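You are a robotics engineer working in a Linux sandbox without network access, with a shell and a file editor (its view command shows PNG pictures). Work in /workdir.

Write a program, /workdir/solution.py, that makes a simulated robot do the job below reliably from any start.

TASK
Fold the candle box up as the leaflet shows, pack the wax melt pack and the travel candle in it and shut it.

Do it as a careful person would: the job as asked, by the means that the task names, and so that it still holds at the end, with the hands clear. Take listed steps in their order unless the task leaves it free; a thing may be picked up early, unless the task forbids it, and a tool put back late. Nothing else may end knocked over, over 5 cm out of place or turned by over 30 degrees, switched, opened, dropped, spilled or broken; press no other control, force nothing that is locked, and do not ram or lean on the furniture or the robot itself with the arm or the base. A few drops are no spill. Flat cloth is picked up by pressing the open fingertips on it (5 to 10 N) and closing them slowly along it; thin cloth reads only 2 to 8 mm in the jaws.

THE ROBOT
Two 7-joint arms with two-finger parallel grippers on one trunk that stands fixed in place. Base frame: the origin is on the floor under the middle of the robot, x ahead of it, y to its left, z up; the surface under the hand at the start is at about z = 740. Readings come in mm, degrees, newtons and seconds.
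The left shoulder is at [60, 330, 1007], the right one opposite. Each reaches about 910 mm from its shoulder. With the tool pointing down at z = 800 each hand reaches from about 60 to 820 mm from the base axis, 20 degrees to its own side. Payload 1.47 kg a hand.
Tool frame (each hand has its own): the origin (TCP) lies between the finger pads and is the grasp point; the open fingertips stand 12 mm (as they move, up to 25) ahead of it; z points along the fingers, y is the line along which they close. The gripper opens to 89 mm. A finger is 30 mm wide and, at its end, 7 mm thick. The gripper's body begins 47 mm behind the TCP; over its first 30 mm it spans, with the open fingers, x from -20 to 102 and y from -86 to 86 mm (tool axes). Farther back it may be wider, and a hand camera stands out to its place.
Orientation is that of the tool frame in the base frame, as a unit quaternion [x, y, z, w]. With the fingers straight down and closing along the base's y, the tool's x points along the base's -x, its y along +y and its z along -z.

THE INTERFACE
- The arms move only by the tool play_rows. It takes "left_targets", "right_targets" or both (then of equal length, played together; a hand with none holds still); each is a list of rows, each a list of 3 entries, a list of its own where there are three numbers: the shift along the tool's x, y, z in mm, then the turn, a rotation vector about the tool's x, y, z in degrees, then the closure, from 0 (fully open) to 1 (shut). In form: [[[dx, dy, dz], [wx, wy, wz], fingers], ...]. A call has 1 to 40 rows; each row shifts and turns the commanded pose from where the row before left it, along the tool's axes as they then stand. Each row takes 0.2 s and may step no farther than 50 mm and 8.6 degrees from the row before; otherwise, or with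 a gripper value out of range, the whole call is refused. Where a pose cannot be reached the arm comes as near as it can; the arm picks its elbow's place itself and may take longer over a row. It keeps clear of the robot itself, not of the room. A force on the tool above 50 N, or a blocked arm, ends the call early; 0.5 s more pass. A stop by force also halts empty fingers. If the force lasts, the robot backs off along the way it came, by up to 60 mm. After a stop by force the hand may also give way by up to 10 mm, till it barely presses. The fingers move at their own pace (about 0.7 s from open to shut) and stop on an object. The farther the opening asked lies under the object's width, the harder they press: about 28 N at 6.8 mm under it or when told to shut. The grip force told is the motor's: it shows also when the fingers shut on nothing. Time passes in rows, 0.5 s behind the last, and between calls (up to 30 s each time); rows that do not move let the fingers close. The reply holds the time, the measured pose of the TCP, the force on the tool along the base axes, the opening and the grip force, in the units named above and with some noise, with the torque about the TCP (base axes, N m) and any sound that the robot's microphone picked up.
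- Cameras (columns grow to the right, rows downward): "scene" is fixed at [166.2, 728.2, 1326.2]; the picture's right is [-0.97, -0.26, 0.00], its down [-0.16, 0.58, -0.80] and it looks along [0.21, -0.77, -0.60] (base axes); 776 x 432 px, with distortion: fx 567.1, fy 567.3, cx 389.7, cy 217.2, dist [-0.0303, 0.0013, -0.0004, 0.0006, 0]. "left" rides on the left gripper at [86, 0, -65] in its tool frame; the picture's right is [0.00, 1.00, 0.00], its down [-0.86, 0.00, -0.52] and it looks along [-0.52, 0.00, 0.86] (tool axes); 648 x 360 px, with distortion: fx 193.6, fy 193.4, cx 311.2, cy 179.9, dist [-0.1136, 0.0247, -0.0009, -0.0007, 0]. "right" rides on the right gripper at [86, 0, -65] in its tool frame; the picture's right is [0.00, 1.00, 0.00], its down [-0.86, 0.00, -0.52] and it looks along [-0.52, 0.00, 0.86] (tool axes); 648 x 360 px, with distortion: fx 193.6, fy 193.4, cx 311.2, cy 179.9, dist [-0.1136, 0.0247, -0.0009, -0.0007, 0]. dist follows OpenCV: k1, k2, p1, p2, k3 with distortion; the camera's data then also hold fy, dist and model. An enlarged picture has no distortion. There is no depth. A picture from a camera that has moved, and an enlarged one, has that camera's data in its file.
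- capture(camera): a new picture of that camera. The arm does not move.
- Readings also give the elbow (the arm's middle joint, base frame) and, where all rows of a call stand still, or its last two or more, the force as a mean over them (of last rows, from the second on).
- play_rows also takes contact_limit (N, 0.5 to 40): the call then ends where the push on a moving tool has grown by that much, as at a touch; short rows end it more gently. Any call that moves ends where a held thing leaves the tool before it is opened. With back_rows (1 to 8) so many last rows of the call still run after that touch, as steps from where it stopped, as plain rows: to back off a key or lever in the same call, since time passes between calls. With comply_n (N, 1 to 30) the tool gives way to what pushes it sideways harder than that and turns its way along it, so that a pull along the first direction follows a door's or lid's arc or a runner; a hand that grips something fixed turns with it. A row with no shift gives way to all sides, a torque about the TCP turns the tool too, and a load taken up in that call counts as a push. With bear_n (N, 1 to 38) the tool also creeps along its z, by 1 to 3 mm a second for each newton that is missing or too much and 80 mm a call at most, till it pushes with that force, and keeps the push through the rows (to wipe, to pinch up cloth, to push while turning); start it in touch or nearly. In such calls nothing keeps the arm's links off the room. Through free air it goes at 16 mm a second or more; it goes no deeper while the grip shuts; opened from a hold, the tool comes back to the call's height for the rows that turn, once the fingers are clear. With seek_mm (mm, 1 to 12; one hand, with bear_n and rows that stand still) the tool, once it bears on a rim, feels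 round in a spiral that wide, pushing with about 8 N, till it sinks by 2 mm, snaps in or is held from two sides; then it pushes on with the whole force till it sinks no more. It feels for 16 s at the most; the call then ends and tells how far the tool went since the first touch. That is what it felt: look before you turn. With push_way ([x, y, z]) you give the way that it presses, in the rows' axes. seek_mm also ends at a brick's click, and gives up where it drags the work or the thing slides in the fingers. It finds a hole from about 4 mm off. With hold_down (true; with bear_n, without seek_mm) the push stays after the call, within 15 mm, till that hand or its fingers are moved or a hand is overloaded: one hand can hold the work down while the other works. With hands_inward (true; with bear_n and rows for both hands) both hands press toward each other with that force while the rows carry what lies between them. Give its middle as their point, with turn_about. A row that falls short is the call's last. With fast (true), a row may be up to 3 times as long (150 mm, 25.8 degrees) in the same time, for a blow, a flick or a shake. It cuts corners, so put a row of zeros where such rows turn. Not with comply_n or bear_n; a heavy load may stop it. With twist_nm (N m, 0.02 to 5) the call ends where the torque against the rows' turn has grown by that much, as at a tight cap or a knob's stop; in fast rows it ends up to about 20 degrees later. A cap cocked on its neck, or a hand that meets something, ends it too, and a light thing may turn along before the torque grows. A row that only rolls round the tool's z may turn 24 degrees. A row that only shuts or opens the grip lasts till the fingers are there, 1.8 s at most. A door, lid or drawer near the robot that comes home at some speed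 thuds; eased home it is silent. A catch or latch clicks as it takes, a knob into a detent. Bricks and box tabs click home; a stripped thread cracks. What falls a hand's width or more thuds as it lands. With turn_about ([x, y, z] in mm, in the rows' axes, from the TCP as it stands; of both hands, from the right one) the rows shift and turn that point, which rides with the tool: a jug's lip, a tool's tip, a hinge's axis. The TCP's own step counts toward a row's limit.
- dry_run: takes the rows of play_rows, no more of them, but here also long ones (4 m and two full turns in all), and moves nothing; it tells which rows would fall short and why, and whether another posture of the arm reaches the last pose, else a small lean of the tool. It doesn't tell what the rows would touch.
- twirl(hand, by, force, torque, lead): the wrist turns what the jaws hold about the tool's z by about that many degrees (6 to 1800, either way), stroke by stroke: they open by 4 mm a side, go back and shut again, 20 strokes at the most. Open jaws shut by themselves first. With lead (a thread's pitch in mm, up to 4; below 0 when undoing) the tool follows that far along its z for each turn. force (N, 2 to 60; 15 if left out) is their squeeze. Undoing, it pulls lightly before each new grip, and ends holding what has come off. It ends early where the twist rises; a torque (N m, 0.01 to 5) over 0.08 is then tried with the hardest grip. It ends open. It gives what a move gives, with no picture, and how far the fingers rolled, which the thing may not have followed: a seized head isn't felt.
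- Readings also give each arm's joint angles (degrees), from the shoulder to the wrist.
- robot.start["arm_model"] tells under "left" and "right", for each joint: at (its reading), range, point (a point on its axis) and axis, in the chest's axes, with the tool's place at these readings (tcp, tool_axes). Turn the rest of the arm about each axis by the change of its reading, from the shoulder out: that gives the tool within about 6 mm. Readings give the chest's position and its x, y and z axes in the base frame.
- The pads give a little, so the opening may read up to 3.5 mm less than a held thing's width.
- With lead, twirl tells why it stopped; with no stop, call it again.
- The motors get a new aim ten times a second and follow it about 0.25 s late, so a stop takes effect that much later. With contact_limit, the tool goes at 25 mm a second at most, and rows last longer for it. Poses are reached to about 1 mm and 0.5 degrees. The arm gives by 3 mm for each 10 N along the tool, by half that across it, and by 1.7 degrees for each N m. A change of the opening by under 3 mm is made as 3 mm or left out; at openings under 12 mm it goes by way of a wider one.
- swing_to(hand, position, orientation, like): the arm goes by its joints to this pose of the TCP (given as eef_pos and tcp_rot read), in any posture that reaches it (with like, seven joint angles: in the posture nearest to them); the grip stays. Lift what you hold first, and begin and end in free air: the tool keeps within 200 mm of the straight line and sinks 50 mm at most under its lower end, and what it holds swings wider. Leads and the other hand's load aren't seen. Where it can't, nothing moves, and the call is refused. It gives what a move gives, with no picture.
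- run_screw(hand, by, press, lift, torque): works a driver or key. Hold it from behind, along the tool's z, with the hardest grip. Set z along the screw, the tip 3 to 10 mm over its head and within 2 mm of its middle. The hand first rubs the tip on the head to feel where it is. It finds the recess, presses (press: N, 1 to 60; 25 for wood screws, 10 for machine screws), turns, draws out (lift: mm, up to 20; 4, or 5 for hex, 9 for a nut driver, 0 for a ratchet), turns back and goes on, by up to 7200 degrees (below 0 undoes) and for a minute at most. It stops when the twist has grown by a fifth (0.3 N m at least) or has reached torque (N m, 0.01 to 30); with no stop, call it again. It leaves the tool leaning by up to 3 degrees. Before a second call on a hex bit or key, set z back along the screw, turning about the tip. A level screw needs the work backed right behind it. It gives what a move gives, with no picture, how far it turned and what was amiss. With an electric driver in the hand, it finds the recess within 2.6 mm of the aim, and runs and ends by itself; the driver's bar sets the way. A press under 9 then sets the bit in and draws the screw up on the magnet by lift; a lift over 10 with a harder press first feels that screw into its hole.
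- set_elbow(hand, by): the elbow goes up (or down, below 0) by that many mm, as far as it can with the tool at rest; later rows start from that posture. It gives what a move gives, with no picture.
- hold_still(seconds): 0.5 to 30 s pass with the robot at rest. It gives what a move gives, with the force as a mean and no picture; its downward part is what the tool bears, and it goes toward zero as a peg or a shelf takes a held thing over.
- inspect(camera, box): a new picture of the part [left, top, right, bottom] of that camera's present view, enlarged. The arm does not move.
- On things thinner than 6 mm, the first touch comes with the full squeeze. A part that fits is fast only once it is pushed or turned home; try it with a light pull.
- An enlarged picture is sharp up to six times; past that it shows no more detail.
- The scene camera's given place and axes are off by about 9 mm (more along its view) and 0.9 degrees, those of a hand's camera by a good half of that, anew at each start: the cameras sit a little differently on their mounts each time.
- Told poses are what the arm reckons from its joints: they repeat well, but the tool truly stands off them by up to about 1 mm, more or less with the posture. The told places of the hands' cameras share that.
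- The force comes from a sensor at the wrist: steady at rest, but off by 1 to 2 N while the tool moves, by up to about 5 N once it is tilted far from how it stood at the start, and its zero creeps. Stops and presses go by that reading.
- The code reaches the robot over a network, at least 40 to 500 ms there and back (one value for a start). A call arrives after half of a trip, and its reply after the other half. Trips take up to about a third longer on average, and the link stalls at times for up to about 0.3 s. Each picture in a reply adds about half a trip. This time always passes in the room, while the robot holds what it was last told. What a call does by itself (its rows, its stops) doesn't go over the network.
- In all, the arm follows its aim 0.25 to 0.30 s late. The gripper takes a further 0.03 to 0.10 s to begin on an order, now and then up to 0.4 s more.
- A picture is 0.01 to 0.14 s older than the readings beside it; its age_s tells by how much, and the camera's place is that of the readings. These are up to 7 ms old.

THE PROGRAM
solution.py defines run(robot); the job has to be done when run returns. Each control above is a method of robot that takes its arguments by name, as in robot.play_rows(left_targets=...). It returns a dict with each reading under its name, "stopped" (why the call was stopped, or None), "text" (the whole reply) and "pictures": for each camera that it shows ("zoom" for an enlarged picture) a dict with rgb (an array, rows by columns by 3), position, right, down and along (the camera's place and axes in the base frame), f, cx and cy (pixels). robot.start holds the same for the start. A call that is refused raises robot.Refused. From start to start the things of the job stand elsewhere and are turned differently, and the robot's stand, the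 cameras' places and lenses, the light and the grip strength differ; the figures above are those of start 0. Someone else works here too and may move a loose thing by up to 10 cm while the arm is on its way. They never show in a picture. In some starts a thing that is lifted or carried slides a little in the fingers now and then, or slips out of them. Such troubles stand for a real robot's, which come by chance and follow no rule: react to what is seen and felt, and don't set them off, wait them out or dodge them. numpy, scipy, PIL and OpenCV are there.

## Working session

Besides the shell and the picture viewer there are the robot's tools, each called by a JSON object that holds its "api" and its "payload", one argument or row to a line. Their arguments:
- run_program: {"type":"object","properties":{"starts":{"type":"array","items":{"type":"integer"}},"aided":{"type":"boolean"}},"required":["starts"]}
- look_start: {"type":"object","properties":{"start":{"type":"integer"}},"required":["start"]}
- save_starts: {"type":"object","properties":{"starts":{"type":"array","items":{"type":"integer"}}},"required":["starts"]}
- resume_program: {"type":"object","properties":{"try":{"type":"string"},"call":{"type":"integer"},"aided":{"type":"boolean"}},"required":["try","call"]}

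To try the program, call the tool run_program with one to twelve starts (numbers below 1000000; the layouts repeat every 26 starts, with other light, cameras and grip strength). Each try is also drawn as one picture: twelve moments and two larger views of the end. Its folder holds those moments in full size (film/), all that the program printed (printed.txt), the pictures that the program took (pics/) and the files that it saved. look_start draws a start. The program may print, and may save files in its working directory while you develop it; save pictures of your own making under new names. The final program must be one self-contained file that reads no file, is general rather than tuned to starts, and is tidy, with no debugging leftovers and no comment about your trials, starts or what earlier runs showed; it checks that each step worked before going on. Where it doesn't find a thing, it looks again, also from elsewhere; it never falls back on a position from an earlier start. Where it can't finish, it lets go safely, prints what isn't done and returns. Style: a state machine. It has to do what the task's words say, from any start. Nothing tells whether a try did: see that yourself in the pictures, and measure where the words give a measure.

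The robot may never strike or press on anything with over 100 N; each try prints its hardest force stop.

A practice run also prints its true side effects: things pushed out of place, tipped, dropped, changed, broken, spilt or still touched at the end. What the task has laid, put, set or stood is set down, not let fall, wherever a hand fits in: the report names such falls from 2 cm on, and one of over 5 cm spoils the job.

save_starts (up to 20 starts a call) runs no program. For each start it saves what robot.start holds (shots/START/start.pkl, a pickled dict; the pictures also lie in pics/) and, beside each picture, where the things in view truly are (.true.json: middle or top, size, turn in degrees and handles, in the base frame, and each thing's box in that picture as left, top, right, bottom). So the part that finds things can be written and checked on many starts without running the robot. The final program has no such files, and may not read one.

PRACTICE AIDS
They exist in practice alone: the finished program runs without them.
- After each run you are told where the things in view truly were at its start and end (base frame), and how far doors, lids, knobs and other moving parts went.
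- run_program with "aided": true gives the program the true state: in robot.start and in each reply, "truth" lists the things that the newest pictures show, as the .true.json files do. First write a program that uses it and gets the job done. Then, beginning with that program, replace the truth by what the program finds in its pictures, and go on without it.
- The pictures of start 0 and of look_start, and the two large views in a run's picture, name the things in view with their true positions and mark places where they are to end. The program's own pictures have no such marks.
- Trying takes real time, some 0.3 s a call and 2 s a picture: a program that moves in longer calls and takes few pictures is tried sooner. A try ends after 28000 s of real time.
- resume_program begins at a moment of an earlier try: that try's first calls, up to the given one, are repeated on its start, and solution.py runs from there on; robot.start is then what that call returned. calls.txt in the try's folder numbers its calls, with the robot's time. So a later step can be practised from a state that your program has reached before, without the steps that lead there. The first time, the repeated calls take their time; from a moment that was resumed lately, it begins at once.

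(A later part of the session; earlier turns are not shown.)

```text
truly, at the end (base frame, mm): candle box middle [401.0, 30.0, 742.0], turned 19.0 degrees; candle box inside top [401.0, 32.0, 743.0], turned 19.0 degrees; travel candle middle [553.0, 74.0, 754.0], turned -53.0 degrees; candle box left lid wing middle [273.0, 161.0, 743.0], turned to 0.9 degrees (shut 90.0, open 0.0); yellow t-shirt middle [386.0, 333.0, 765.0], its own corners (two of the hem, then the upper outer ends) [[318.0, 351.0, 742.0], [370.0, 265.0, 741.0], [375.0, 235.0, 741.0], [346.0, 418.0, 741.0]], the middle of its top edge [487.0, 308.0, 742.0], 20% lying open; candle box lid middle [349.0, 184.0, 743.0], turned to 0.3 degrees (shut 90.0, open 0.0); candle box left back ear middle [291.0, 80.0, 742.0], turned to 0.0 degrees (shut 90.0, open 0.0); candle box lid flap middle [325.0, 254.0, 744.0], turned to 1.4 degrees (shut 90.0, open 0.0); candle box back wall middle [374.0, 110.0, 742.0], turned to 0.3 degrees (shut 90.0, open 0.0); candle box right lid wing middle [423.0, 212.0, 743.0], turned to 0.1 degrees (shut 90.0, open 0.0); candle box left side middle [317.0, 2.0, 742.0], turned to 0.8 degrees (shut 90.0, open 0.0); candle box right back ear middle [458.0, 137.0, 742.0], turned to -0.0 degrees (shut 90.0, open 0.0); candle box right side middle [485.0, 59.0, 742.0], turned to 0.0 degrees (shut 90.0, open 0.0); candle box left front ear middle [345.0, -79.0, 742.0], turned to 0.1 degrees (shut 90.0, open 0.0); candle box front wall middle [428.0, -49.0, 742.0], turned to 0.1 degrees (shut 90.0, open 0.0); candle box wall top middle [436.0, -71.0, 742.0], turned to 0.0 degrees (shut 90.0, open 0.0)
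truly, parts that move: candle box back wall turns from 90 (shut) to 0 (open) degrees: 0.4 at the start, -0.5 to 0.7 on the way, 0.3 at the end; candle box lid turns from 90 (shut) to 0 (open) degrees: 0.2 at the start, -0.9 to 0.8 on the way, 0.3 at the end; candle box left back ear turns from 90 (shut) to 0 (open) degrees: -0 at the start, -0 to -0 on the way, 0 at the end; candle box inner wall turns from 90 (shut) to 0 (open) degrees: 0 at the start, 0 to 0 on the way, 0 at the end; candle box right back ear turns from 90 (shut) to 0 (open) degrees: -0 at the start, -0 to -0 on the way, -0 at the end; candle box left lid wing turns from 90 (shut) to 0 (open) degrees: -0 at the start, -0 to 1.2 on the way, 0.9 at the end; candle box wall top turns from 90 (shut) to 0 (open) degrees: 0 at the start, 0 to 0 on the way, 0 at the end; candle box left side turns from 90 (shut) to 0 (open) degrees: -0 at the start, -0 to 0.8 on the way, 0.8 at the end
crease_near_side: the box was not to be made out.
Not done: crease near side and the steps after it.

start 56: the program ran to its end; ended at 66 s after 32 calls; force stops 0; side effects: none; picture: runs/076_start56/film.png
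truly, at the start (base frame, mm): candle box middle [486.0, 121.0, 742.0], turned -2.0 degrees; wax melt pack middle [605.0, -100.0, 752.0], turned 5.0 degrees; candle box inside top [486.0, 123.0, 743.0], turned -2.0 degrees; travel candle middle [623.0, 175.0, 754.0], turned -58.0 degrees; towel middle [469.0, -261.0, 759.0], its own corners [[375.0, -264.0, 741.0], [459.0, -305.0, 741.0], [593.0, -282.0, 741.0], [540.0, -256.0, 772.0]], 20% lying open; candle box inner wall middle [481.0, -8.0, 742.0], turned to 0.0 degrees (shut 90.0, open 0.0); candle box wall top middle [482.0, 14.0, 742.0], turned to 0.0 degrees (shut 90.0, open 0.0); candle box front wall middle [483.0, 37.0, 742.0], turned to 0.1 degrees (shut 90.0, open 0.0); candle box left front ear middle [394.0, 39.0, 742.0], turned to 0.0 degrees (shut 90.0, open 0.0); candle box right front ear middle [571.0, 33.0, 742.0], turned to 0.0 degrees (shut 90.0, open 0.0); candle box left back ear middle [400.0, 207.0, 742.0], turned to -0.0 degrees (shut 90.0, open 0.0); candle box left lid wing middle [412.0, 288.0, 743.0], turned to 0.0 degrees (shut 90.0, open 0.0); candle box back wall middle [488.0, 205.0, 742.0], turned to 0.4 degrees (shut 90.0, open 0.0); candle box left side middle [397.0, 124.0, 742.0], turned to -0.0 degrees (shut 90.0, open 0.0); candle box lid middle [491.0, 283.0, 743.0], turned to 0.2 degrees (shut 90.0, open 0.0); candle box lid flap middle [493.0, 357.0, 744.0], turned to -0.0 degrees (shut 90.0, open 0.0)
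truly, at the end (base frame, mm): candle box middle [478.0, 107.0, 742.0], turned -8.0 degrees; wax melt pack middle [605.0, -100.0, 752.0], turned 5.0 degrees; candle box inside top [479.0, 109.0, 743.0], turned -8.0 degrees; travel candle middle [627.0, 175.0, 754.0], turned -57.0 degrees; candle box right lid wing middle [581.0, 259.0, 743.0], turned to 0.8 degrees (shut 90.0, open 0.0); yellow t-shirt middle [442.0, 431.0, 765.0], its own corners (two of the hem, then the upper outer ends) [[378.0, 451.0, 742.0], [418.0, 362.0, 742.0], [451.0, 333.0, 741.0], [396.0, 518.0, 741.0]], the middle of its top edge [543.0, 416.0, 742.0], 20% lying open; candle box lid middle [502.0, 268.0, 743.0], turned to 0.3 degrees (shut 90.0, open 0.0); candle box right back ear middle [578.0, 176.0, 742.0], turned to 0.1 degrees (shut 90.0, open 0.0); candle box lid flap middle [513.0, 341.0, 744.0], turned to 1.6 degrees (shut 90.0, open 0.0); candle box back wall middle [491.0, 190.0, 742.0], turned to 0.4 degrees (shut 90.0, open 0.0); candle box left lid wing middle [425.0, 282.0, 743.0], turned to 0.0 degrees (shut 90.0, open 0.0); candle box right side middle [566.0, 94.0, 742.0], turned to 1.2 degrees (shut 90.0, open 0.0); candle box left back ear middle [403.0, 202.0, 742.0], turned to -0.0 degrees (shut 90.0, open 0.0); folded yellow t-shirt middle [720.0, 427.0, 771.0], turned -89.0 degrees; candle box left side middle [391.0, 120.0, 742.0], turned to -0.0 degrees (shut 90.0, open 0.0); folded yellow t-shirt middle [730.0, 431.0, 750.0], turned -91.0 degrees
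truly, parts that move: candle box inner wall turns from 90 (shut) to 0 (open) degrees: 0 at the start, 0 to 0 on the way, 0 at the end; candle box wall top turns from 90 (shut) to 0 (open) degrees: 0 at the start, 0 to 0 on the way, 0 at the end; candle box front wall turns from 90 (shut) to 0 (open) degrees: 0.1 at the start, 0.1 to 0.1 on the way, 0.1 at the end; candle box left front ear turns from 90 (shut) to 0 (open) degrees: 0 at the start, 0 to 0 on the way, 0 at the end; candle box right front ear turns from 90 (shut) to 0 (open) degrees: 0 at the start, 0 to 0.1 on the way, 0.1 at the end; candle box left back ear turns from 90 (shut) to 0 (open) degrees: -0 at the start, -0 to -0 on the way, -0 at the end; candle box left lid wing turns from 90 (shut) to 0 (open) degrees: 0 at the start, 0 to 0 on the way, 0 at the end; candle box back wall turns from 90 (shut) to 0 (open) degrees: 0.4 at the start, -1 to 1.1 on the way, 0.4 at the end
crease_near_side: the box was not to be made out.
Not done: crease near side and the steps after it.

start 82: the program ran to its end; ended at 64 s after 34 calls; force stops 0; side effects: none; picture: runs/076_start82/film.png
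truly, at the start (base frame, mm): candle box middle [486.0, 121.0, 742.0], turned -2.0 degrees; wax melt pack middle [605.0, -100.0, 752.0], turned 5.0 degrees; candle box inside top [486.0, 123.0, 743.0], turned -2.0 degrees; travel candle middle [623.0, 175.0, 754.0], turned -58.0 degrees; candle box left lid wing middle [412.0, 288.0, 743.0], turned to 0.0 degrees (shut 90.0, open 0.0); candle box left back ear middle [400.0, 207.0, 742.0], turned to -0.0 degrees (shut 90.0, open 0.0); candle box left front ear middle [394.0, 39.0, 742.0], turned to 0.0 degrees (shut 90.0, open 0.0); candle box inner wall middle [481.0, -8.0, 742.0], turned to 0.0 degrees (shut 90.0, open 0.0); candle box wall top middle [482.0, 14.0, 742.0], turned to 0.0 degrees (shut 90.0, open 0.0); candle box lid middle [491.0, 283.0, 743.0], turned to 0.2 degrees (shut 90.0, open 0.0); yellow t-shirt middle [440.0, 436.0, 768.0], its own corners (two of the hem, then the upper outer ends) [[377.0, 454.0, 742.0], [406.0, 367.0, 742.0], [435.0, 340.0, 741.0], [396.0, 518.0, 741.0]], the middle of its top edge [540.0, 415.0, 742.0], 20% lying open; candle box front wall middle [483.0, 37.0, 742.0], turned to 0.1 degrees (shut 90.0, open 0.0); candle box back wall middle [488.0, 205.0, 742.0], turned to 0.4 degrees (shut 90.0, open 0.0); candle box lid flap middle [493.0, 357.0, 744.0], turned to -0.0 degrees (shut 90.0, open 0.0); towel middle [469.0, -261.0, 759.0], its own corners [[375.0, -264.0, 741.0], [459.0, -305.0, 741.0], [593.0, -282.0, 741.0], [540.0, -256.0, 772.0]], 20% lying open; candle box left side middle [397.0, 124.0, 742.0], turned to -0.0 degrees (shut 90.0, open 0.0)
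truly, at the end (base frame, mm): candle box middle [480.0, 111.0, 742.0], turned -7.0 degrees; wax melt pack middle [605.0, -100.0, 752.0], turned 5.0 degrees; candle box inside top [480.0, 113.0, 743.0], turned -7.0 degrees; travel candle middle [627.0, 176.0, 754.0], turned -58.0 degrees; candle box right lid wing middle [579.0, 265.0, 743.0], turned to 0.8 degrees (shut 90.0, open 0.0); yellow t-shirt middle [440.0, 432.0, 765.0], its own corners (two of the hem, then the upper outer ends) [[377.0, 453.0, 742.0], [414.0, 362.0, 742.0], [448.0, 336.0, 741.0], [396.0, 518.0, 741.0]], the middle of its top edge [541.0, 415.0, 742.0], 20% lying open; candle box lid middle [500.0, 272.0, 743.0], turned to 0.2 degrees (shut 90.0, open 0.0); candle box right back ear middle [578.0, 183.0, 742.0], turned to 0.1 degrees (shut 90.0, open 0.0); candle box lid flap middle [510.0, 346.0, 744.0], turned to 1.5 degrees (shut 90.0, open 0.0); candle box back wall middle [491.0, 195.0, 742.0], turned to 0.3 degrees (shut 90.0, open 0.0); candle box left lid wing middle [423.0, 285.0, 743.0], turned to 0.0 degrees (shut 90.0, open 0.0); candle box right side middle [568.0, 100.0, 742.0], turned to 1.2 degrees (shut 90.0, open 0.0); candle box left back ear middle [403.0, 205.0, 742.0], turned to 0.0 degrees (shut 90.0, open 0.0); folded yellow t-shirt middle [720.0, 427.0, 771.0], turned -89.0 degrees; candle box left side middle [392.0, 122.0, 742.0], turned to -0.0 degrees (shut 90.0, open 0.0); folded yellow t-shirt middle [730.0, 431.0, 750.0], turned -91.0 degrees
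truly, parts that move: candle box left lid wing turns from 90 (shut) to 0 (open) degrees: 0 at the start, 0 to 0 on the way, 0 at the end; candle box left back ear turns from 90 (shut) to 0 (open) degrees: -0 at the start, -0 to -0 on the way, 0 at the end; candle box left front ear turns from 90 (shut) to 0 (open) degrees: 0 at the start, 0 to 0 on the way, 0 at the end; candle box inner wall turns from 90 (shut) to 0 (open) degrees: 0 at the start, 0 to 0 on the way, 0 at the end; candle box wall top turns from 90 (shut) to 0 (open) degrees: 0 at the start, 0 to 0 on the way, 0 at the end; candle box lid turns from 90 (shut) to 0 (open) degrees: 0.2 at the start, 0.2 to 1.1 on the way, 0.2 at the end; candle box front wall turns from 90 (shut) to 0 (open) degrees: 0.1 at the start, 0.1 to 0.1 on the way, 0.1 at the end; candle box back wall turns from 90 (shut) to 0 (open) degrees: 0.4 at the start, -0.8 to 0.8 on the way, 0.3 at the end
crease_near_side: the box was not to be made out.
Not done: crease near side and the steps after it.

start 108: the program ran to its end; ended at 56 s after 32 calls; force stops 0; side effects: none; picture: runs/076_start108/film.png
truly, at the start (base frame, mm): candle box middle [486.0, 121.0, 742.0], turned -2.0 degrees; wax melt pack middle [605.0, -100.0, 752.0], turned 6.0 degrees; candle box inside top [486.0, 123.0, 743.0], turned -2.0 degrees; travel candle middle [623.0, 176.0, 754.0], turned -58.0 degrees; candle box inner wall middle [481.0, -8.0, 742.0], turned to 0.0 degrees (shut 90.0, open 0.0); candle box wall top middle [482.0, 15.0, 742.0], turned to 0.0 degrees (shut 90.0, open 0.0); candle box front wall middle [483.0, 37.0, 742.0], turned to 0.1 degrees (shut 90.0, open 0.0); candle box left front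 ear middle [394.0, 39.0, 742.0], turned to 0.0 degrees (shut 90.0, open 0.0); towel middle [469.0, -261.0, 759.0], its own corners [[376.0, -264.0, 741.0], [459.0, -305.0, 741.0], [593.0, -282.0, 741.0], [540.0, -256.0, 772.0]], 20% lying open; candle box left lid wing middle [412.0, 288.0, 743.0], turned to 0.0 degrees (shut 90.0, open 0.0); candle box left back ear middle [400.0, 207.0, 742.0], turned to -0.0 degrees (shut 90.0, open 0.0); candle box right front ear middle [571.0, 33.0, 742.0], turned to 0.0 degrees (shut 90.0, open 0.0); candle box lid middle [491.0, 283.0, 743.0], turned to 0.2 degrees (shut 90.0, open 0.0); candle box back wall middle [488.0, 205.0, 742.0], turned to 0.4 degrees (shut 90.0, open 0.0); yellow t-shirt middle [440.0, 436.0, 768.0], its own corners (two of the hem, then the upper outer ends) [[377.0, 454.0, 742.0], [406.0, 367.0, 742.0], [435.0, 340.0, 741.0], [396.0, 518.0, 741.0]], the middle of its top edge [540.0, 415.0, 742.0], 20% lying open; candle box left side middle [397.0, 124.0, 742.0], turned to -0.0 degrees (shut 90.0, open 0.0)
truly, at the end (base frame, mm): candle box middle [479.0, 109.0, 742.0], turned -9.0 degrees; wax melt pack middle [605.0, -100.0, 752.0], turned 6.0 degrees; candle box inside top [479.0, 111.0, 743.0], turned -9.0 degrees; travel candle middle [628.0, 175.0, 754.0], turned -56.0 degrees; candle box right lid wing middle [582.0, 260.0, 743.0], turned to 0.8 degrees (shut 90.0, open 0.0); yellow t-shirt middle [443.0, 432.0, 765.0], its own corners (two of the hem, then the upper outer ends) [[378.0, 451.0, 742.0], [417.0, 363.0, 742.0], [453.0, 335.0, 741.0], [396.0, 518.0, 741.0]], the middle of its top edge [544.0, 416.0, 742.0], 20% lying open; candle box lid middle [504.0, 270.0, 743.0],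 turned to 0.2 degrees (shut 90.0, open 0.0); candle box right back ear middle [579.0, 178.0, 742.0], turned to 0.1 degrees (shut 90.0, open 0.0); candle box lid flap middle [515.0, 343.0, 744.0], turned to 1.5 degrees (shut 90.0, open 0.0); candle box back wall middle [492.0, 192.0, 742.0], turned to 0.3 degrees (shut 90.0, open 0.0); candle box left lid wing middle [426.0, 284.0, 743.0], turned to 0.0 degrees (shut 90.0, open 0.0); candle box right side middle [567.0, 96.0, 742.0], turned to 1.1 degrees (shut 90.0, open 0.0); candle box left back ear middle [404.0, 205.0, 742.0], turned to -0.0 degrees (shut 90.0, open 0.0); folded yellow t-shirt middle [720.0, 428.0, 771.0], turned -89.0 degrees; candle box left side middle [391.0, 123.0, 742.0], turned to -0.0 degrees (shut 90.0, open 0.0); folded yellow t-shirt middle [730.0, 432.0, 750.0], turned -91.0 degrees
truly, parts that move: candle box inner wall turns from 90 (shut) to 0 (open) degrees: 0 at the start, 0 to 0 on the way, 0 at the end; candle box wall top turns from 90 (shut) to 0 (open) degrees: 0 at the start, 0 to 0 on the way, 0 at the end; candle box front wall turns from 90 (shut) to 0 (open) degrees: 0.1 at the start, 0.1 to 0.1 on the way, 0.1 at the end; candle box left front ear turns from 90 (shut) to 0 (open) degrees: 0 at the start, 0 to 0 on the way, 0 at the end; candle box left lid wing turns from 90 (shut) to 0 (open) degrees: 0 at the start, 0 to 0 on the way, 0 at the end; candle box left back ear turns from 90 (shut) to 0 (open) degrees: -0 at the start, -0 to -0 on the way, -0 at the end; candle box right front ear turns from 90 (shut) to 0 (open) degrees: 0 at the start, 0 to 0.1 on the way, 0.1 at the end; candle box lid turns from 90 (shut) to 0 (open) degrees: 0.2 at the start, 0 to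 1.1 on the way, 0.2 at the end
crease_near_side: the box was not to be made out.
Not done: crease near side and the steps after it.

start 77: the program ran to its end; ended at 60 s after 33 calls; force stops 0; side effects: none; picture: runs/076_start77/film.png
truly, at the start (base frame, mm): candle box middle [381.0, 40.0, 742.0], turned 19.0 degrees; wax melt pack middle [552.0, -136.0, 752.0], turned -45.0 degrees; candle box inside top [381.0, 42.0, 743.0], turned 19.0 degrees; travel candle middle [567.0, 142.0, 754.0], turned -103.0 degrees; yellow t-shirt middle [390.0, 336.0, 768.0], its own corners (two of the hem, then the upper outer ends) [[327.0, 354.0, 742.0], [356.0, 266.0, 742.0], [385.0, 240.0, 741.0], [346.0, 418.0, 741.0]], the middle of its top edge [490.0, 315.0, 742.0], 20% lying open; candle box right lid wing middle [401.0, 222.0, 743.0], turned to 0.0 degrees (shut 90.0, open 0.0); candle box right back ear middle [437.0, 148.0, 742.0], turned to -0.0 degrees (shut 90.0, open 0.0); candle box inner wall middle [424.0, -82.0, 742.0], turned to 0.0 degrees (shut 90.0, open 0.0); candle box wall top middle [416.0, -61.0, 742.0], turned to 0.0 degrees (shut 90.0, open 0.0); candle box lid middle [328.0, 193.0, 743.0], turned to 0.2 degrees (shut 90.0, open 0.0); candle box lid flap middle [303.0, 263.0, 744.0], turned to -0.0 degrees (shut 90.0, open 0.0); candle box front wall middle [409.0, -39.0, 742.0], turned to 0.0 degrees (shut 90.0, open 0.0); candle box right front ear middle [493.0, -11.0, 742.0], turned to -0.0 degrees (shut 90.0, open 0.0); folded yellow t-shirt middle [670.0, 327.0, 771.0], turned -89.0 degrees; candle box left front ear middle [326.0, -69.0, 742.0], turned to 0.1 degrees (shut 90.0, open 0.0); candle box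 back wall middle [354.0, 119.0, 742.0], turned to 0.4 degrees (shut 90.0, open 0.0)
truly, at the end (base frame, mm): candle box middle [380.0, 36.0, 742.0], turned 18.0 degrees; wax melt pack middle [552.0, -136.0, 752.0], turned -45.0 degrees; candle box inside top [380.0, 37.0, 744.0], turned 18.0 degrees; travel candle middle [567.0, 142.0, 754.0], turned -103.0 degrees; yellow t-shirt middle [387.0, 333.0, 764.0], its own corners (two of the hem, then the upper outer ends) [[322.0, 355.0, 742.0], [360.0, 262.0, 741.0], [386.0, 235.0, 741.0], [346.0, 418.0, 741.0]], the middle of its top edge [489.0, 313.0, 742.0], 21% lying open; candle box left lid wing middle [253.0, 167.0, 742.0], turned to 0.8 degrees (shut 90.0, open 0.0); candle box left back ear middle [270.0, 86.0, 742.0], turned to 0.1 degrees (shut 90.0, open 0.0); candle box lid middle [329.0, 190.0, 743.0], turned to 0.1 degrees (shut 90.0, open 0.0); candle box lid flap middle [306.0, 260.0, 743.0], turned to 1.2 degrees (shut 90.0, open 0.0); candle box right lid wing middle [403.0, 217.0, 744.0], turned to 0.6 degrees (shut 90.0, open 0.0); candle box back wall middle [354.0, 115.0, 743.0], turned to -0.1 degrees (shut 90.0, open 0.0); candle box left side middle [296.0, 8.0, 742.0], turned to 1.2 degrees (shut 90.0, open 0.0); candle box right back ear middle [438.0, 142.0, 744.0], turned to 0.0 degrees (shut 90.0, open 0.0); candle box right side middle [464.0, 64.0, 743.0], turned to -0.0 degrees (shut 90.0, open 0.0); candle box left front ear middle [323.0, -73.0, 742.0], turned to 0.6 degrees (shut 90.0, open 0.0); candle box front wall middle [407.0, -44.0, 742.0], turned to 0.1 degrees (shut 90.0, open 0.0)
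truly, parts that move: candle box right lid wing turns from 90 (shut) to 0 (open) degrees: 0 at the start, 0 to 0.6 on the way, 0.6 at the end; candle box right back ear turns from 90 (shut) to 0 (open) degrees: -0 at the start, -0 to -0 on the way, 0 at the end; candle box inner wall turns from 90 (shut) to 0 (open) degrees: 0 at the start, 0 to 0 on the way, 0 at the end; candle box wall top turns from 90 (shut) to 0 (open) degrees: 0 at the start, 0 to 0 on the way, 0 at the end; candle box lid turns from 90 (shut) to 0 (open) degrees: 0.2 at the start, -1.1 to 0.8 on the way, 0.1 at the end; candle box lid flap turns from 90 (shut) to 0 (open) degrees: -0 at the start, -0 to 1.4 on the way, 1.2 at the end; candle box front wall turns from 90 (shut) to 0 (open) degrees: 0 at the start, 0 to 0.1 on the way, 0.1 at the end; candle box right front ear turns from 90 (shut) to 0 (open) degrees: -0 at the start, -0 to -0 on the way, -0 at the end
crease_near_side: the box was not to be made out.
Not done: crease near side and the steps after it.

start 103: the program ran to its end; ended at 65 s after 31 calls; force stops 0; side effects: none; picture: runs/076_start103/film.png
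truly, at the start (base frame, mm): candle box middle [381.0, 40.0, 742.0], turned 19.0 degrees; wax melt pack middle [552.0, -136.0, 752.0], turned -45.0 degrees; candle box inside top [381.0, 42.0, 743.0], turned 19.0 degrees; travel candle middle [567.0, 142.0, 754.0], turned -103.0 degrees; candle box inner wall middle [424.0, -82.0, 742.0], turned to 0.0 degrees (shut 90.0, open 0.0); candle box wall top middle [416.0, -60.0, 742.0], turned to 0.0 degrees (shut 90.0, open 0.0); candle box front wall middle [409.0, -39.0, 742.0], turned to 0.0 degrees (shut 90.0, open 0.0); candle box right front ear middle [493.0, -11.0, 742.0], turned to -0.0 degrees (shut 90.0, open 0.0); towel middle [419.0, -361.0, 759.0], its own corners [[326.0, -364.0, 741.0], [409.0, -405.0, 741.0], [543.0, -382.0, 741.0], [490.0, -356.0, 772.0]], 20% lying open; candle box left front ear middle [326.0, -69.0, 742.0], turned to 0.1 degrees (shut 90.0, open 0.0); yellow t-shirt middle [390.0, 336.0, 768.0], its own corners (two of the hem, then the upper outer ends) [[327.0, 354.0, 742.0], [356.0, 266.0, 742.0], [385.0, 240.0, 741.0], [346.0, 418.0, 741.0]], the middle of its top edge [490.0, 315.0, 742.0], 20% lying open; box leaflet middle [739.0, -49.0, 873.0], turned -86.0 degrees; candle box right lid wing middle [401.0, 222.0, 743.0], turned to 0.0 degrees (shut 90.0, open 0.0); candle box lid middle [328.0, 193.0, 743.0], turned to 0.2 degrees (shut 90.0, open 0.0); candle box right back ear middle [437.0, 148.0, 742.0], turned to -0.0 degrees (shut 90.0, open 0.0); candle box right side middle [465.0, 69.0, 742.0], turned to -0.0 degrees (shut 90.0, open 0.0)
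truly, at the end (base frame, mm): candle box middle [373.0, 35.0, 742.0], turned 17.0 degrees; wax melt pack middle [552.0, -136.0, 752.0], turned -45.0 degrees; candle box inside top [373.0, 37.0, 744.0], turned 17.0 degrees; travel candle middle [567.0, 142.0, 754.0], turned -103.0 degrees; yellow t-shirt middle [386.0, 333.0, 764.0], its own corners (two of the hem, then the upper outer ends) [[321.0, 354.0, 742.0], [357.0, 262.0, 741.0], [383.0, 234.0, 741.0], [346.0, 418.0, 741.0]], the middle of its top edge [488.0, 314.0, 742.0], 21% lying open; candle box left lid wing middle [249.0, 169.0, 743.0], turned to 1.0 degrees (shut 90.0, open 0.0); candle box left back ear middle [264.0, 88.0, 742.0], turned to 0.1 degrees (shut 90.0, open 0.0); candle box lid middle [325.0, 190.0, 743.0], turned to 0.3 degrees (shut 90.0, open 0.0); candle box lid flap middle [303.0, 261.0, 744.0], turned to 1.0 degrees (shut 90.0, open 0.0); candle box right lid wing middle [400.0, 216.0, 744.0], turned to -0.0 degrees (shut 90.0, open 0.0); candle box back wall middle [349.0, 115.0, 743.0], turned to -0.0 degrees (shut 90.0, open 0.0); candle box left side middle [289.0, 9.0, 742.0], turned to 1.2 degrees (shut 90.0, open 0.0); candle box right back ear middle [433.0, 141.0, 743.0], turned to -0.0 degrees (shut 90.0, open 0.0); candle box right side middle [458.0, 62.0, 743.0], turned to -0.0 degrees (shut 90.0, open 0.0); candle box left front ear middle [314.0, -72.0, 742.0], turned to 0.4 degrees (shut 90.0, open 0.0); candle box front wall middle [398.0, -45.0, 742.0], turned to 0.2 degrees (shut 90.0, open 0.0)
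truly, parts that move: candle box inner wall turns from 90 (shut) to 0 (open) degrees: 0 at the start, 0 to 0 on the way, 0 at the end; candle box wall top turns from 90 (shut) to 0 (open) degrees: 0 at the start, 0 to 0 on the way, 0 at the end; candle box front wall turns from 90 (shut) to 0 (open) degrees: 0 at the start, 0 to 0.2 on the way, 0.2 at the end; candle box right front ear turns from 90 (shut) to 0 (open) degrees: -0 at the start, -0 to -0 on the way, -0 at the end; candle box left front ear turns from 90 (shut) to 0 (open) degrees: 0.1 at the start, 0.1 to 0.4 on the way, 0.4 at the end; candle box right lid wing turns from 90 (shut) to 0 (open) degrees: 0 at the start, 0 to 0 on the way, -0 at the end; candle box lid turns from 90 (shut) to 0 (open) degrees: 0.2 at the start, -1 to 1.3 on the way, 0.3 at the end; candle box right back ear turns from 90 (shut) to 0 (open) degrees: -0 at the start, -0 to -0 on the way, -0 at the end
crease_near_side: the box was not to be made out.
Not done: crease near side and the steps after it.

start 129: the program ran to its end; ended at 55 s after 33 calls; force stops 0; side effects: none; picture: runs/076_start129/film.png
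truly, at the start (base frame, mm): candle box middle [381.0, 40.0, 742.0], turned 19.0 degrees; wax melt pack middle [552.0, -136.0, 752.0], turned -45.0 degrees; candle box inside top [381.0, 42.0, 743.0], turned 19.0 degrees; travel candle middle [567.0, 142.0, 754.0], turned -103.0 degrees; yellow t-shirt middle [390.0, 336.0, 768.0], its own corners (two of the hem, then the upper outer ends) [[327.0, 354.0, 742.0], [356.0, 266.0, 742.0], [385.0, 240.0, 741.0], [346.0, 418.0, 741.0]], the middle of its top edge [490.0, 315.0, 742.0], 20% lying open; candle box inner wall middle [424.0, -82.0, 742.0], turned to 0.0 degrees (shut 90.0, open 0.0); candle box right lid wing middle [401.0, 222.0, 743.0], turned to 0.0 degrees (shut 90.0, open 0.0); candle box wall top middle [416.0, -60.0, 742.0], turned to 0.0 degrees (shut 90.0, open 0.0); candle box front wall middle [409.0, -39.0, 742.0], turned to 0.0 degrees (shut 90.0, open 0.0); folded yellow t-shirt middle [670.0, 328.0, 771.0], turned -89.0 degrees; candle box left front ear middle [326.0, -69.0, 742.0], turned to 0.1 degrees (shut 90.0, open 0.0); candle box right back ear middle [437.0, 148.0, 742.0], turned to -0.0 degrees (shut 90.0, open 0.0); candle box right front ear middle [493.0, -11.0, 742.0], turned to -0.0 degrees (shut 90.0, open 0.0); candle box lid flap middle [303.0, 263.0, 744.0], turned to -0.0 degrees (shut 90.0, open 0.0); candle box lid middle [328.0, 193.0, 743.0], turned to 0.2 degrees (shut 90.0, open 0.0); folded yellow t-shirt middle [680.0, 332.0, 750.0], turned -91.0 degrees
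truly, at the end (base frame, mm): candle box middle [374.0, 37.0, 742.0], turned 17.0 degrees; wax melt pack middle [552.0, -136.0, 752.0], turned -45.0 degrees; candle box inside top [373.0, 39.0, 744.0], turned 17.0 degrees; travel candle middle [567.0, 142.0, 754.0], turned -103.0 degrees; yellow t-shirt middle [386.0, 333.0, 765.0], its own corners (two of the hem, then the upper outer ends) [[323.0, 356.0, 742.0], [359.0, 264.0, 741.0], [385.0, 236.0, 741.0], [346.0, 419.0, 741.0]], the middle of its top edge [488.0, 311.0, 742.0], 21% lying open; candle box left lid wing middle [251.0, 172.0, 743.0], turned to 0.9 degrees (shut 90.0, open 0.0); candle box left back ear middle [265.0, 91.0, 743.0], turned to 0.1 degrees (shut 90.0, open 0.0); candle box lid middle [327.0, 193.0, 743.0], turned to 0.4 degrees (shut 90.0, open 0.0); candle box right lid wing middle [401.0, 218.0, 744.0], turned to 1.0 degrees (shut 90.0, open 0.0); candle box lid flap middle [305.0, 263.0, 744.0], turned to 1.2 degrees (shut 90.0, open 0.0); candle box back wall middle [349.0, 118.0, 742.0], turned to -0.0 degrees (shut 90.0, open 0.0); candle box left side middle [289.0, 12.0, 742.0], turned to 1.4 degrees (shut 90.0, open 0.0); candle box right back ear middle [434.0, 142.0, 743.0], turned to -0.0 degrees (shut 90.0, open 0.0); candle box right side middle [459.0, 63.0, 742.0], turned to -0.0 degrees (shut 90.0, open 0.0); candle box left front ear middle [314.0, -70.0, 742.0], turned to 0.3 degrees (shut 90.0, open 0.0); candle box front wall middle [398.0, -43.0, 742.0], turned to 0.3 degrees (shut 90.0, open 0.0)
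truly, parts that move: candle box inner wall turns from 90 (shut) to 0 (open) degrees: 0 at the start, 0 to 0 on the way, 0 at the end; candle box right lid wing turns from 90 (shut) to 0 (open) degrees: 0 at the start, 0 to 1 on the way, 1 at the end; candle box wall top turns from 90 (shut) to 0 (open) degrees: 0 at the start, 0 to 0 on the way, 0 at the end; candle box front wall turns from 90 (shut) to 0 (open) degrees: 0 at the start, 0 to 0.3 on the way, 0.3 at the end; candle box left front ear turns from 90 (shut) to 0 (open) degrees: 0.1 at the start, 0.1 to 0.3 on the way, 0.3 at the end; candle box right back ear turns from 90 (shut) to 0 (open) degrees: -0 at the start, -0 to -0 on the way, -0 at the end; candle box right front ear turns from 90 (shut) to 0 (open) degrees: -0 at the start, -0 to -0 on the way, -0 at the end; candle box lid flap turns from 90 (shut) to 0 (open) degrees: -0 at the start, -0 to 1.3 on the way, 1.2 at the end
crease_near_side: the box was not to be made out.
Not done: crease near side and the steps after it.
```

```bash
cd /workdir; cat dev/cl.sh; sed -n '/== crease_near/,$p' runs/076_start54/log.txt | cut -c1-230; echo; sed -n '/== crease_near/,$p' runs/076_start108/log.txt | cut -c1-200
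```

```text
# cl.sh RUN FROMWORD STARTS... : compact cloth log
r=$1; w=$2; shift 2
for n in "$@"; do echo "--- $n"; sed -n "/$w/,/^end/p" runs/${r}_start$n/log.txt | head -${H:-44} | sed -E 's/ t[0-9]+//; s/-shirt\[[^]]*\]//; s/box\[[^]]*\]//; s/@\[[^]]*\]//g; s/ (L|R)(S|FE|BE|W)=-?[0-9]+//g; s/ (FW|WT|IW|BW)=-?[0-9]+//g; s/ K \[.*//; s/w[23]\.[0-9] //' | tr '\n' '|' | sed -E 's/\| c /  c/g; s/ +/ /g' | tr '|' '\n' | cut -c1-150; done
== crease_near_side #8 t20 real31 [383 258 740]
START 54 variant 0
#9 t27 K box[1 -2 1 0 0] 
#10 t29 Kswing box[1 -2 1 0 0] 
#11 t31 K box[1 -2 1 0 0] 
#12 t34 F box[1 -2 1 0 0] 
 loc3 0.88 [-1.1 1.2 0.3] 
 c start [-36.7 216.4 0 ] [-13 232 1] [-35 198 1] L [-36 216 120]
#15 t38 K 
#16 t40 K K[-0.4 0.3 -3.2]@[-37 216 12] FL=2 -shirt[390 333 764] box[1 -1 2 0 1] stopped in row 10 (left hand): the force on the tool changed by as much as was asked; the commanded pose now lies on the row's lin
#17 t44 K K[0.5 -0.3 -7.3]@[-37 216 11] w9.7 tee[2 10 1 0] box[3 0 2 -1 1] 
#18 t46 K w9.7 box[3 -1 3 0 1] 
 c pinched [-26 231 7] [-37 201 3] L [-36 216 21]
#19 t48 F w9.7 box[3 -1 4 -1 2] 
#20 t50 Fbear F[-2.4 1.2 -7.4]@[78 165 5] w9.2 LW=2 box[3 -1 3 -1 2] 
#21 t53 Fbear F[-7.8 6.7 -23.9]@[77 166 4] w9.2 box[2 0 2 -1 1] 
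 loc4 0.66 [-0.7 2.3 -0.4] 
#24 t57 K F[-6.7 5.5 -22.9]@[79 163 4] K[-1.3 0.7 0.6]@[-73 225 24] w9.2 -shirt[404 345 765] tee[9 38 9 2] box[0 -3 2 0 1] 
 c 15 [-46 239 1] [-39 200 1] L [-73 225 24]
#25 t60 K F[-3.6 2.8 -21.6]@[77 164 4] K[-2.7 2.6 2.5]@[-98 238 43] w9.2 LW=6 LID=3 BW=-2 LS=3 -shirt[415 354 768] tee[19 71 28 2] box[-6 1 12 2 7] 
 c 45 [-75 248 18] [-54 211 7] L [-98 238 43]
#26 t62 Kbear F[-3.1 3.4 -23.3]@[76 164 4] K[-3.7 3.2 2.4]@[-101 241 43] w9.2 tee[20 76 31 2] box[-7 2 12 2 7] 
 c a60 [-79 249 21] [-59 209 6] L [-101 241 43]
#27 t65 Kbear F[-1.3 2 -22.2]@[76 165 4] K[-4 2.6 2.6]@[-105 242 45] w9.7 LW=8 LBE=2 box[-11 4 14 4 8] 
 c a60 [-82 250 24] [-57 215 9] L [-105 242 45]
#28 t67 Kbear F[-2.4 3 -23.9]@[76 165 4] K[-6.1 1.5 2.7]@[-111 233 44] w9.7 -shirt[424 353 769] tee[27 81 33 3] box[-11 4 14 4 8] 
 c a72 [-85 246 23] [-57 216 8] L [-111 233 44]
#29 t70 Kbear F[-1.9 2.6 -23.8]@[75 165 4] K[-6.7 -0.5 3.1]@[-115 221 44] w9.7 -shirt[428 349 769] box[-10 4 14 3 8] 
 c a86 [-89 238 17] [-59 216 8] L [-115 221 44]
#30 t72 Kbear F[-1.2 1.6 -23.3]@[75 165 4] K[-6.7 -1.1 3.2]@[-115 221 44] w9.7 tee[33 83 34 5] box[-10 3 15 3 8] 
 c a86 [-90 237 17] [-59 216 9] L [-115 221 44]
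#31 t75 Kbear F[-0.7 1.6 -23.4]@[75 165 4] K[-5.8 3 2.7]@[-113 236 45] w9.7 -shirt[427 354 768] box[-10 4 14 3 8] 
 c a68 [-93 247 16] [-60 217 9] L [-113 236 45]
#32 t78 Kbear F[0.9 0 -22.2]@[74 166 4] K[-3.4 3.7 1.9]@[-105 251 45] w9.2 -shirt[423 360 767] tee[28 88 37 6] box[-16 7 14 5 8] 
 c a50 [-92 257 14] [-59 221 8] L [-105 251 45]
#33 t80 Kbear F[1.5 -0.2 -22.7]@[73 166 4] K[-1.8 4.5 2.1]@[-93 265 44] w9.2 -shirt[417 367 767] tee[19 90 40 9] box[-20 9 14 6 8] 
 c a32 [-88 269 13] [-59 225 7] L [-93 265 44]
#34 t83 Kbear F[2.6 -1.5 -23.4]@[73 167 4] K[-0.7 4.5 1.9]@[-79 274 45] w9.2 -shirt[410 372 767] tee[8 84 41 14] box[-22 12 14 7 8] 
 c a15 [-79 275 16] [-58 227 7] L [-79 274 45]
#35 t85 Kbear F[3.8 -2.6 -22.8]@[72 167 4] K[-0.7 4.8 1.8]@[-78 279 44] w9.2 box[-27 14 14 8 8] 
 c a15 [-77 278 16] [-57 232 8] L [-78 279 44]
#36 t88 Kbear F[3.9 -2.6 -22.8]@[72 167 4] K[-4.7 4.4 2.3]@[-102 267 43] w9.2 -shirt[415 373 766] box[-27 14 14 8 8] 
 c a40 [-84 271 17] [-57 232 8] L [-102 267 43]
#37 t90 Kbear F[3.5 -2.5 -23 ]@[72 167 4] K[-7.6 1.7 2.7]@[-117 244 43] w9.7 -shirt[424 366 767] tee[20 89 44 16] box[-27 14 14 8 8] 
 c a65 [-91 258 21] [-57 232 9] L [-117 244 43]
#38 t93 Kbear F[3.3 -0.3 -23.4]@[71 166 4] K[-6.4 -1.3 2.7]@[-121 221 44] w9.7 LS=5 -shirt[434 352 768] tee[34 90 42 17] box[-19 8 15 5 9] 
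 c a88 [-96 240 21] [-63 223 10] L [-121 221 44]
#39 t95 Kbear F[3.4 0 -23.4]@[71 166 4] K[-6.4 -1.9 3.3]@[-122 218 44] w9.7 box[-18 6 15 4 9] 
 c a88 [-97 237 21] [-64 221 10] L [-122 218 44]
#40 t98 Kbear F[3.5 -0.1 -23.4]@[71 166 4] K[-4.9 3.5 2.4]@[-116 245 45] w9.7 -shirt[433 358 766] box[-18 6 14 4 8] 
 c a60 [-95 253 19] [-64 221 9] L [-116 245 45]
#41 t101 Kbear F[4.6 -1.3 -22.8]@[71 166 4] K[-2.2 5.5 2 ]@[-93 268 45] w9.2 -shirt[424 367 766] tee[24 91 42 20] box[-23 9 14 6 8] 
 c a30 [-89 269 19] [-63 224 9] L [-93 268 45]
#44 t103 K F[4 -1 -23.1]@[71 166 4] K[-2.9 1.8 3.5]@[-105 243 69] w9.2 LW=11 LBE=3 LID=5 LS=7 -shirt[428 360 773] tee[26 97 46 20] box[-21 10 22 6 13] 
 c back [-96 261 31] [-62 225 19] L [-105 243 69]
#45 t106 K F[3.9 -0.9 -22.9]@[71 166 5] K[2 -1 2.5]@[-39 219 90] w9.2 LW=13 LS=8 -shirt[411 342 783] tee[33 82 48 20] box[-19 9 27 6 16] 
 c above [-65 238 60] [-62 225 25] L [-39 219 90]
#46 t108 K F[2.2 0.3 -24.7]@[72 166 5] K[0.6 -0.4 4.6]@[-37 219 135] w9.2 LW=30 LID=11 LBE=7 BW=-3 LS=22 -shirt[405 335 802] tee[77 106 70 20] box[-4 9 52 6 33] 
 c up [-54 238 97] [-51 225 62] L [-37 219 135]
#49 t112 K F[3.6 -0.7 -23.3]@[72 166 4] w9.2 LW=9 LBE=1 LID=1 BW=-2 LS=9 -shirt[409 339 773] tee[86 72 45 20] box[-23 9 12 6 9] 
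#50 t113 K F[3.8 -0.7 -23.4]@[72 166 4] w9.2 LW=6 BW=1 -shirt[408 340 764] tee[89 62 43 20] box[-22 10 15 6 8] 
#51 t115 K F[3.8 -0.8 -23.1]@[72 166 4] LID=4 box[-22 10 16 5 8] 
#52 t117 KF LW=9 LID=-0 tee[91 57 34 20] box[-12 2 5 5 4] 
 c end [-60 242 22] [-58 218 1] L [-38 219 109]
end real3478 00:57:55 edge 252.0 (np.float64(-316.0), np.float64(240.0)) {'FL': 2, 'LW': 9, 'LID': 0, 'BW': 1, 'LS': 9, 'LBE': 1}

== crease_near_side #8 t17 real23 [459.2 354.4 740 ]
START 108 variant 2
#9 t23 K 
#10 t26 F 
#11 t29 K 
 loc3 0.79 [0 -0.1 -0.3] 
 c start [35.3 232.3 0 ] [89 243 2] [59 217 1] L [36 232 121]
#14 t31 K 
#15 t34 K K[-0.5 0 -3.4]@[34 232 9] -shirt[439 433 764] stopped in row 10 (left hand): the force on the tool changed by as much as was asked; the commanded pose now lies on the row's lin
#16 t36 K K[-2.4 -0.3 -8 ]@[36 233 8] w8.3 -shirt[444 432 764] tee[3 19 18 0] box[-1 -2 1 -4 0] 
#17 t38 K w7.5 box[-1 -3 1 -4 0] 
 c pinched [70 243 2] [43 217 1] L [37 232 17]
#18 t40 F w7.5 RS=2 box[-1 -4 3 -4 2] 
#19 t42 Fbear F[-1.5 2 -7.7]@[-80 166 4] w7.5 RW=2 FL=2 box[-1 -3 3 -5 2] 
#20 t44 Fbear F[-6.6 6.4 -24.3]@[-83 169 3] w7.5 candle[628 175 754] box[-3 0 2 -5 1] 
 loc6 0.16
FAILED the box was not to be made out
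#27 t48 L1068 K F[-6.4 6.2 -24.2]@[-83 169 3] box[-3 0 2 -5 1] 
#28 t50 L1069 K F[-6.2 5.8 -24 ]@[-83 169 3] box[-3 0 2 -5 1] 
#29 t51 L1070 K F[-6.1 5.9 -24 ]@[-83 169 3] box[-3 0 2 -5 1] 
#30 t52 L1068 F F[-6 5.9 -24 ]@[-83 169 3] box[-3 0 2 -5 1] 
#31 t54 L1069 F tee[3 12 19 0] box[6 -12 1 -7 0] 
#32 t56 L1070 F box[6 -12 1 -7 0] 
end real1098 00:18:17 edge 300.0 (np.float64(-216.0), np.float64(336.0)) {'RS': 2, 'RW': 2, 'FL': 2}
```

```bash
cd /workdir; sed -n '330,420p' src/p3_job.py
```

```text
            return self.way(caught + height * UP, tool(90 * end, 12, 90 * end), width)

        def slide_blank(way, **options):
            before = right.position
            reply = self.move(right, way, **options)
            self.box["x"], self.box["y"] = (self.to_base((0, 0, 0)) + right.position - before)[:2]
            return reply["stopped"]
        self.approach({left: over_cloth(120, 60), right: wall(100, 30)})
        self.locate()
        caught = self.to_box(self.snag)
        self.move(left, over_cloth(45, 60))
        self.move(left, over_cloth(5, 60), contact_limit=6, step=4)
        height = self.tip(left)[2]
        self.move(left, *(over_cloth(height - sink, width) for sink, width in enumerate(np.linspace(48, 0, 4))))
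        self.move(left, over_cloth(height + 10, 0), step=2)
        self.require(left.width > 1, "the cloth is not in the fingers")
        self.locate()
        self.move(right, *(wall(z, 30) for z in (100, 70, 45, 30, 14)))
        self.pinch(right, right.aim)
        grip, line = right.aim, self.along(*unit(caught - (FLOOR_X, 0, 0)))
        held = slide_blank(right.shifted(self.snag - 115 * line - self.to_base(caught)), contact_limit=11, step=5)
        self.check_pinch(right)
        if held:
            slide_blank(grip, step=10)
        self.play({left: [left.shifted(width=50)] * 2, right: [right.shifted(width=30)] * 2})
        self.rise(130, left, right)
        self.require(not held, "the cloth did not come off the blank")
        return "crease_far_side"

    def check_snag(self):
        """Looks anew where a cloth lies on the blank."""
        views = []
        for swivel in (175, 270):
            self.spread_hands(self.box["x"], self.box["y"], swivel)
            views += self.look()
        self.locate(near=8)
        self.snag = find_snag(views, self.box) if views else None
        return "crease_far_side" if self.snag is None else "free_blank"

    def crease_far_side(self):
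        """Slides the blank by its near wall into free room, then lifts it off the held far side."""
        goal = self.work_place(400, 90, 112)
        hand, holder = self.side_hands(goal)
        end = self.end_of(holder)
        holding, spot, wall = tool(90 * end, 30, 180), (-86, 25 * end), partial(self.near_wall, end)
        outward = holder.chain.outward
        self.approach({hand: wall(100, 30),
                       holder: Way(self.to_base(155 * UP) + (90, 150 * outward, 0), tool(90 * outward, 10), 1.0)})
        self.locate()
        self.move(hand, *(wall(height, 30) for height in (70, 45, 30, 17)))
        self.pinch(hand, hand.aim)
        self.box.update(goal)
        self.play({hand: divide(hand.aim, wall(17, 0), 16),
                   holder: divide(holder.aim, self.way((-85, 60 * end, 110), tool(90 * end, 25, 180), 0), 16)})
        self.check_pinch(hand)
        self.locate()
        self.hold(holder, spot, holding, 22)
        grip = hand.aim

        def lifted(*angles):
            return [self.pivoted(grip, (-FLOOR_X, 0, HALF), -Y, angle) for angle in angles]
        self.move(hand, *lifted(*range(4, 39, 2)))
        self.wait(2)
        self.check_pinch(hand)
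        self.move(hand, *lifted(*range(34, 13, -4)))
        self.move(holder, self.way((-85, 40 * end, 100), holding, 0))
        self.rise(100, holder)
        self.move(hand, *lifted(10, 6, 3, 0), *[grip._replace(closure=closure(30))] * 2, wall(100, 30))
        self.box["far"] = 15.0
        return "fold_far_side"

    def fold_far_side(self):
        holder, hand = self.side_hands(self.work_place(400, 90, 112))
        self.fold_side("far", -1, hand, holder, self.clear_stretch())
        return "fold_front_ears"

    def fold_side(self, name, side, hand, holder, y):
        """Runs a slanted pad under the side's edge and folds it well past upright, as it springs back."""
        outward, slant, width, bite = side * X, 30, 22, 11
        end = self.end_of(hand)
        axes = tool(self.turned - 90 * side * end, slant, 90 - 90 * side)
        holding = tool(-90 * side * end, 15, 90 + 90 * side)
        ramp = -axes[:, 2]
        lowest = 1 + PAD_THICKNESS * sind(slant)

        def beside(height):
            return self.pad_way((side * (FLOOR_X + SIDE + 7), y, height), axes, width, outward)

        def under(angle):
            across = cosd(angle) * outward + sind(angle) * UP
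            edge = (vec(side * FLOOR_X, y, HALF) + SIDE * across
```

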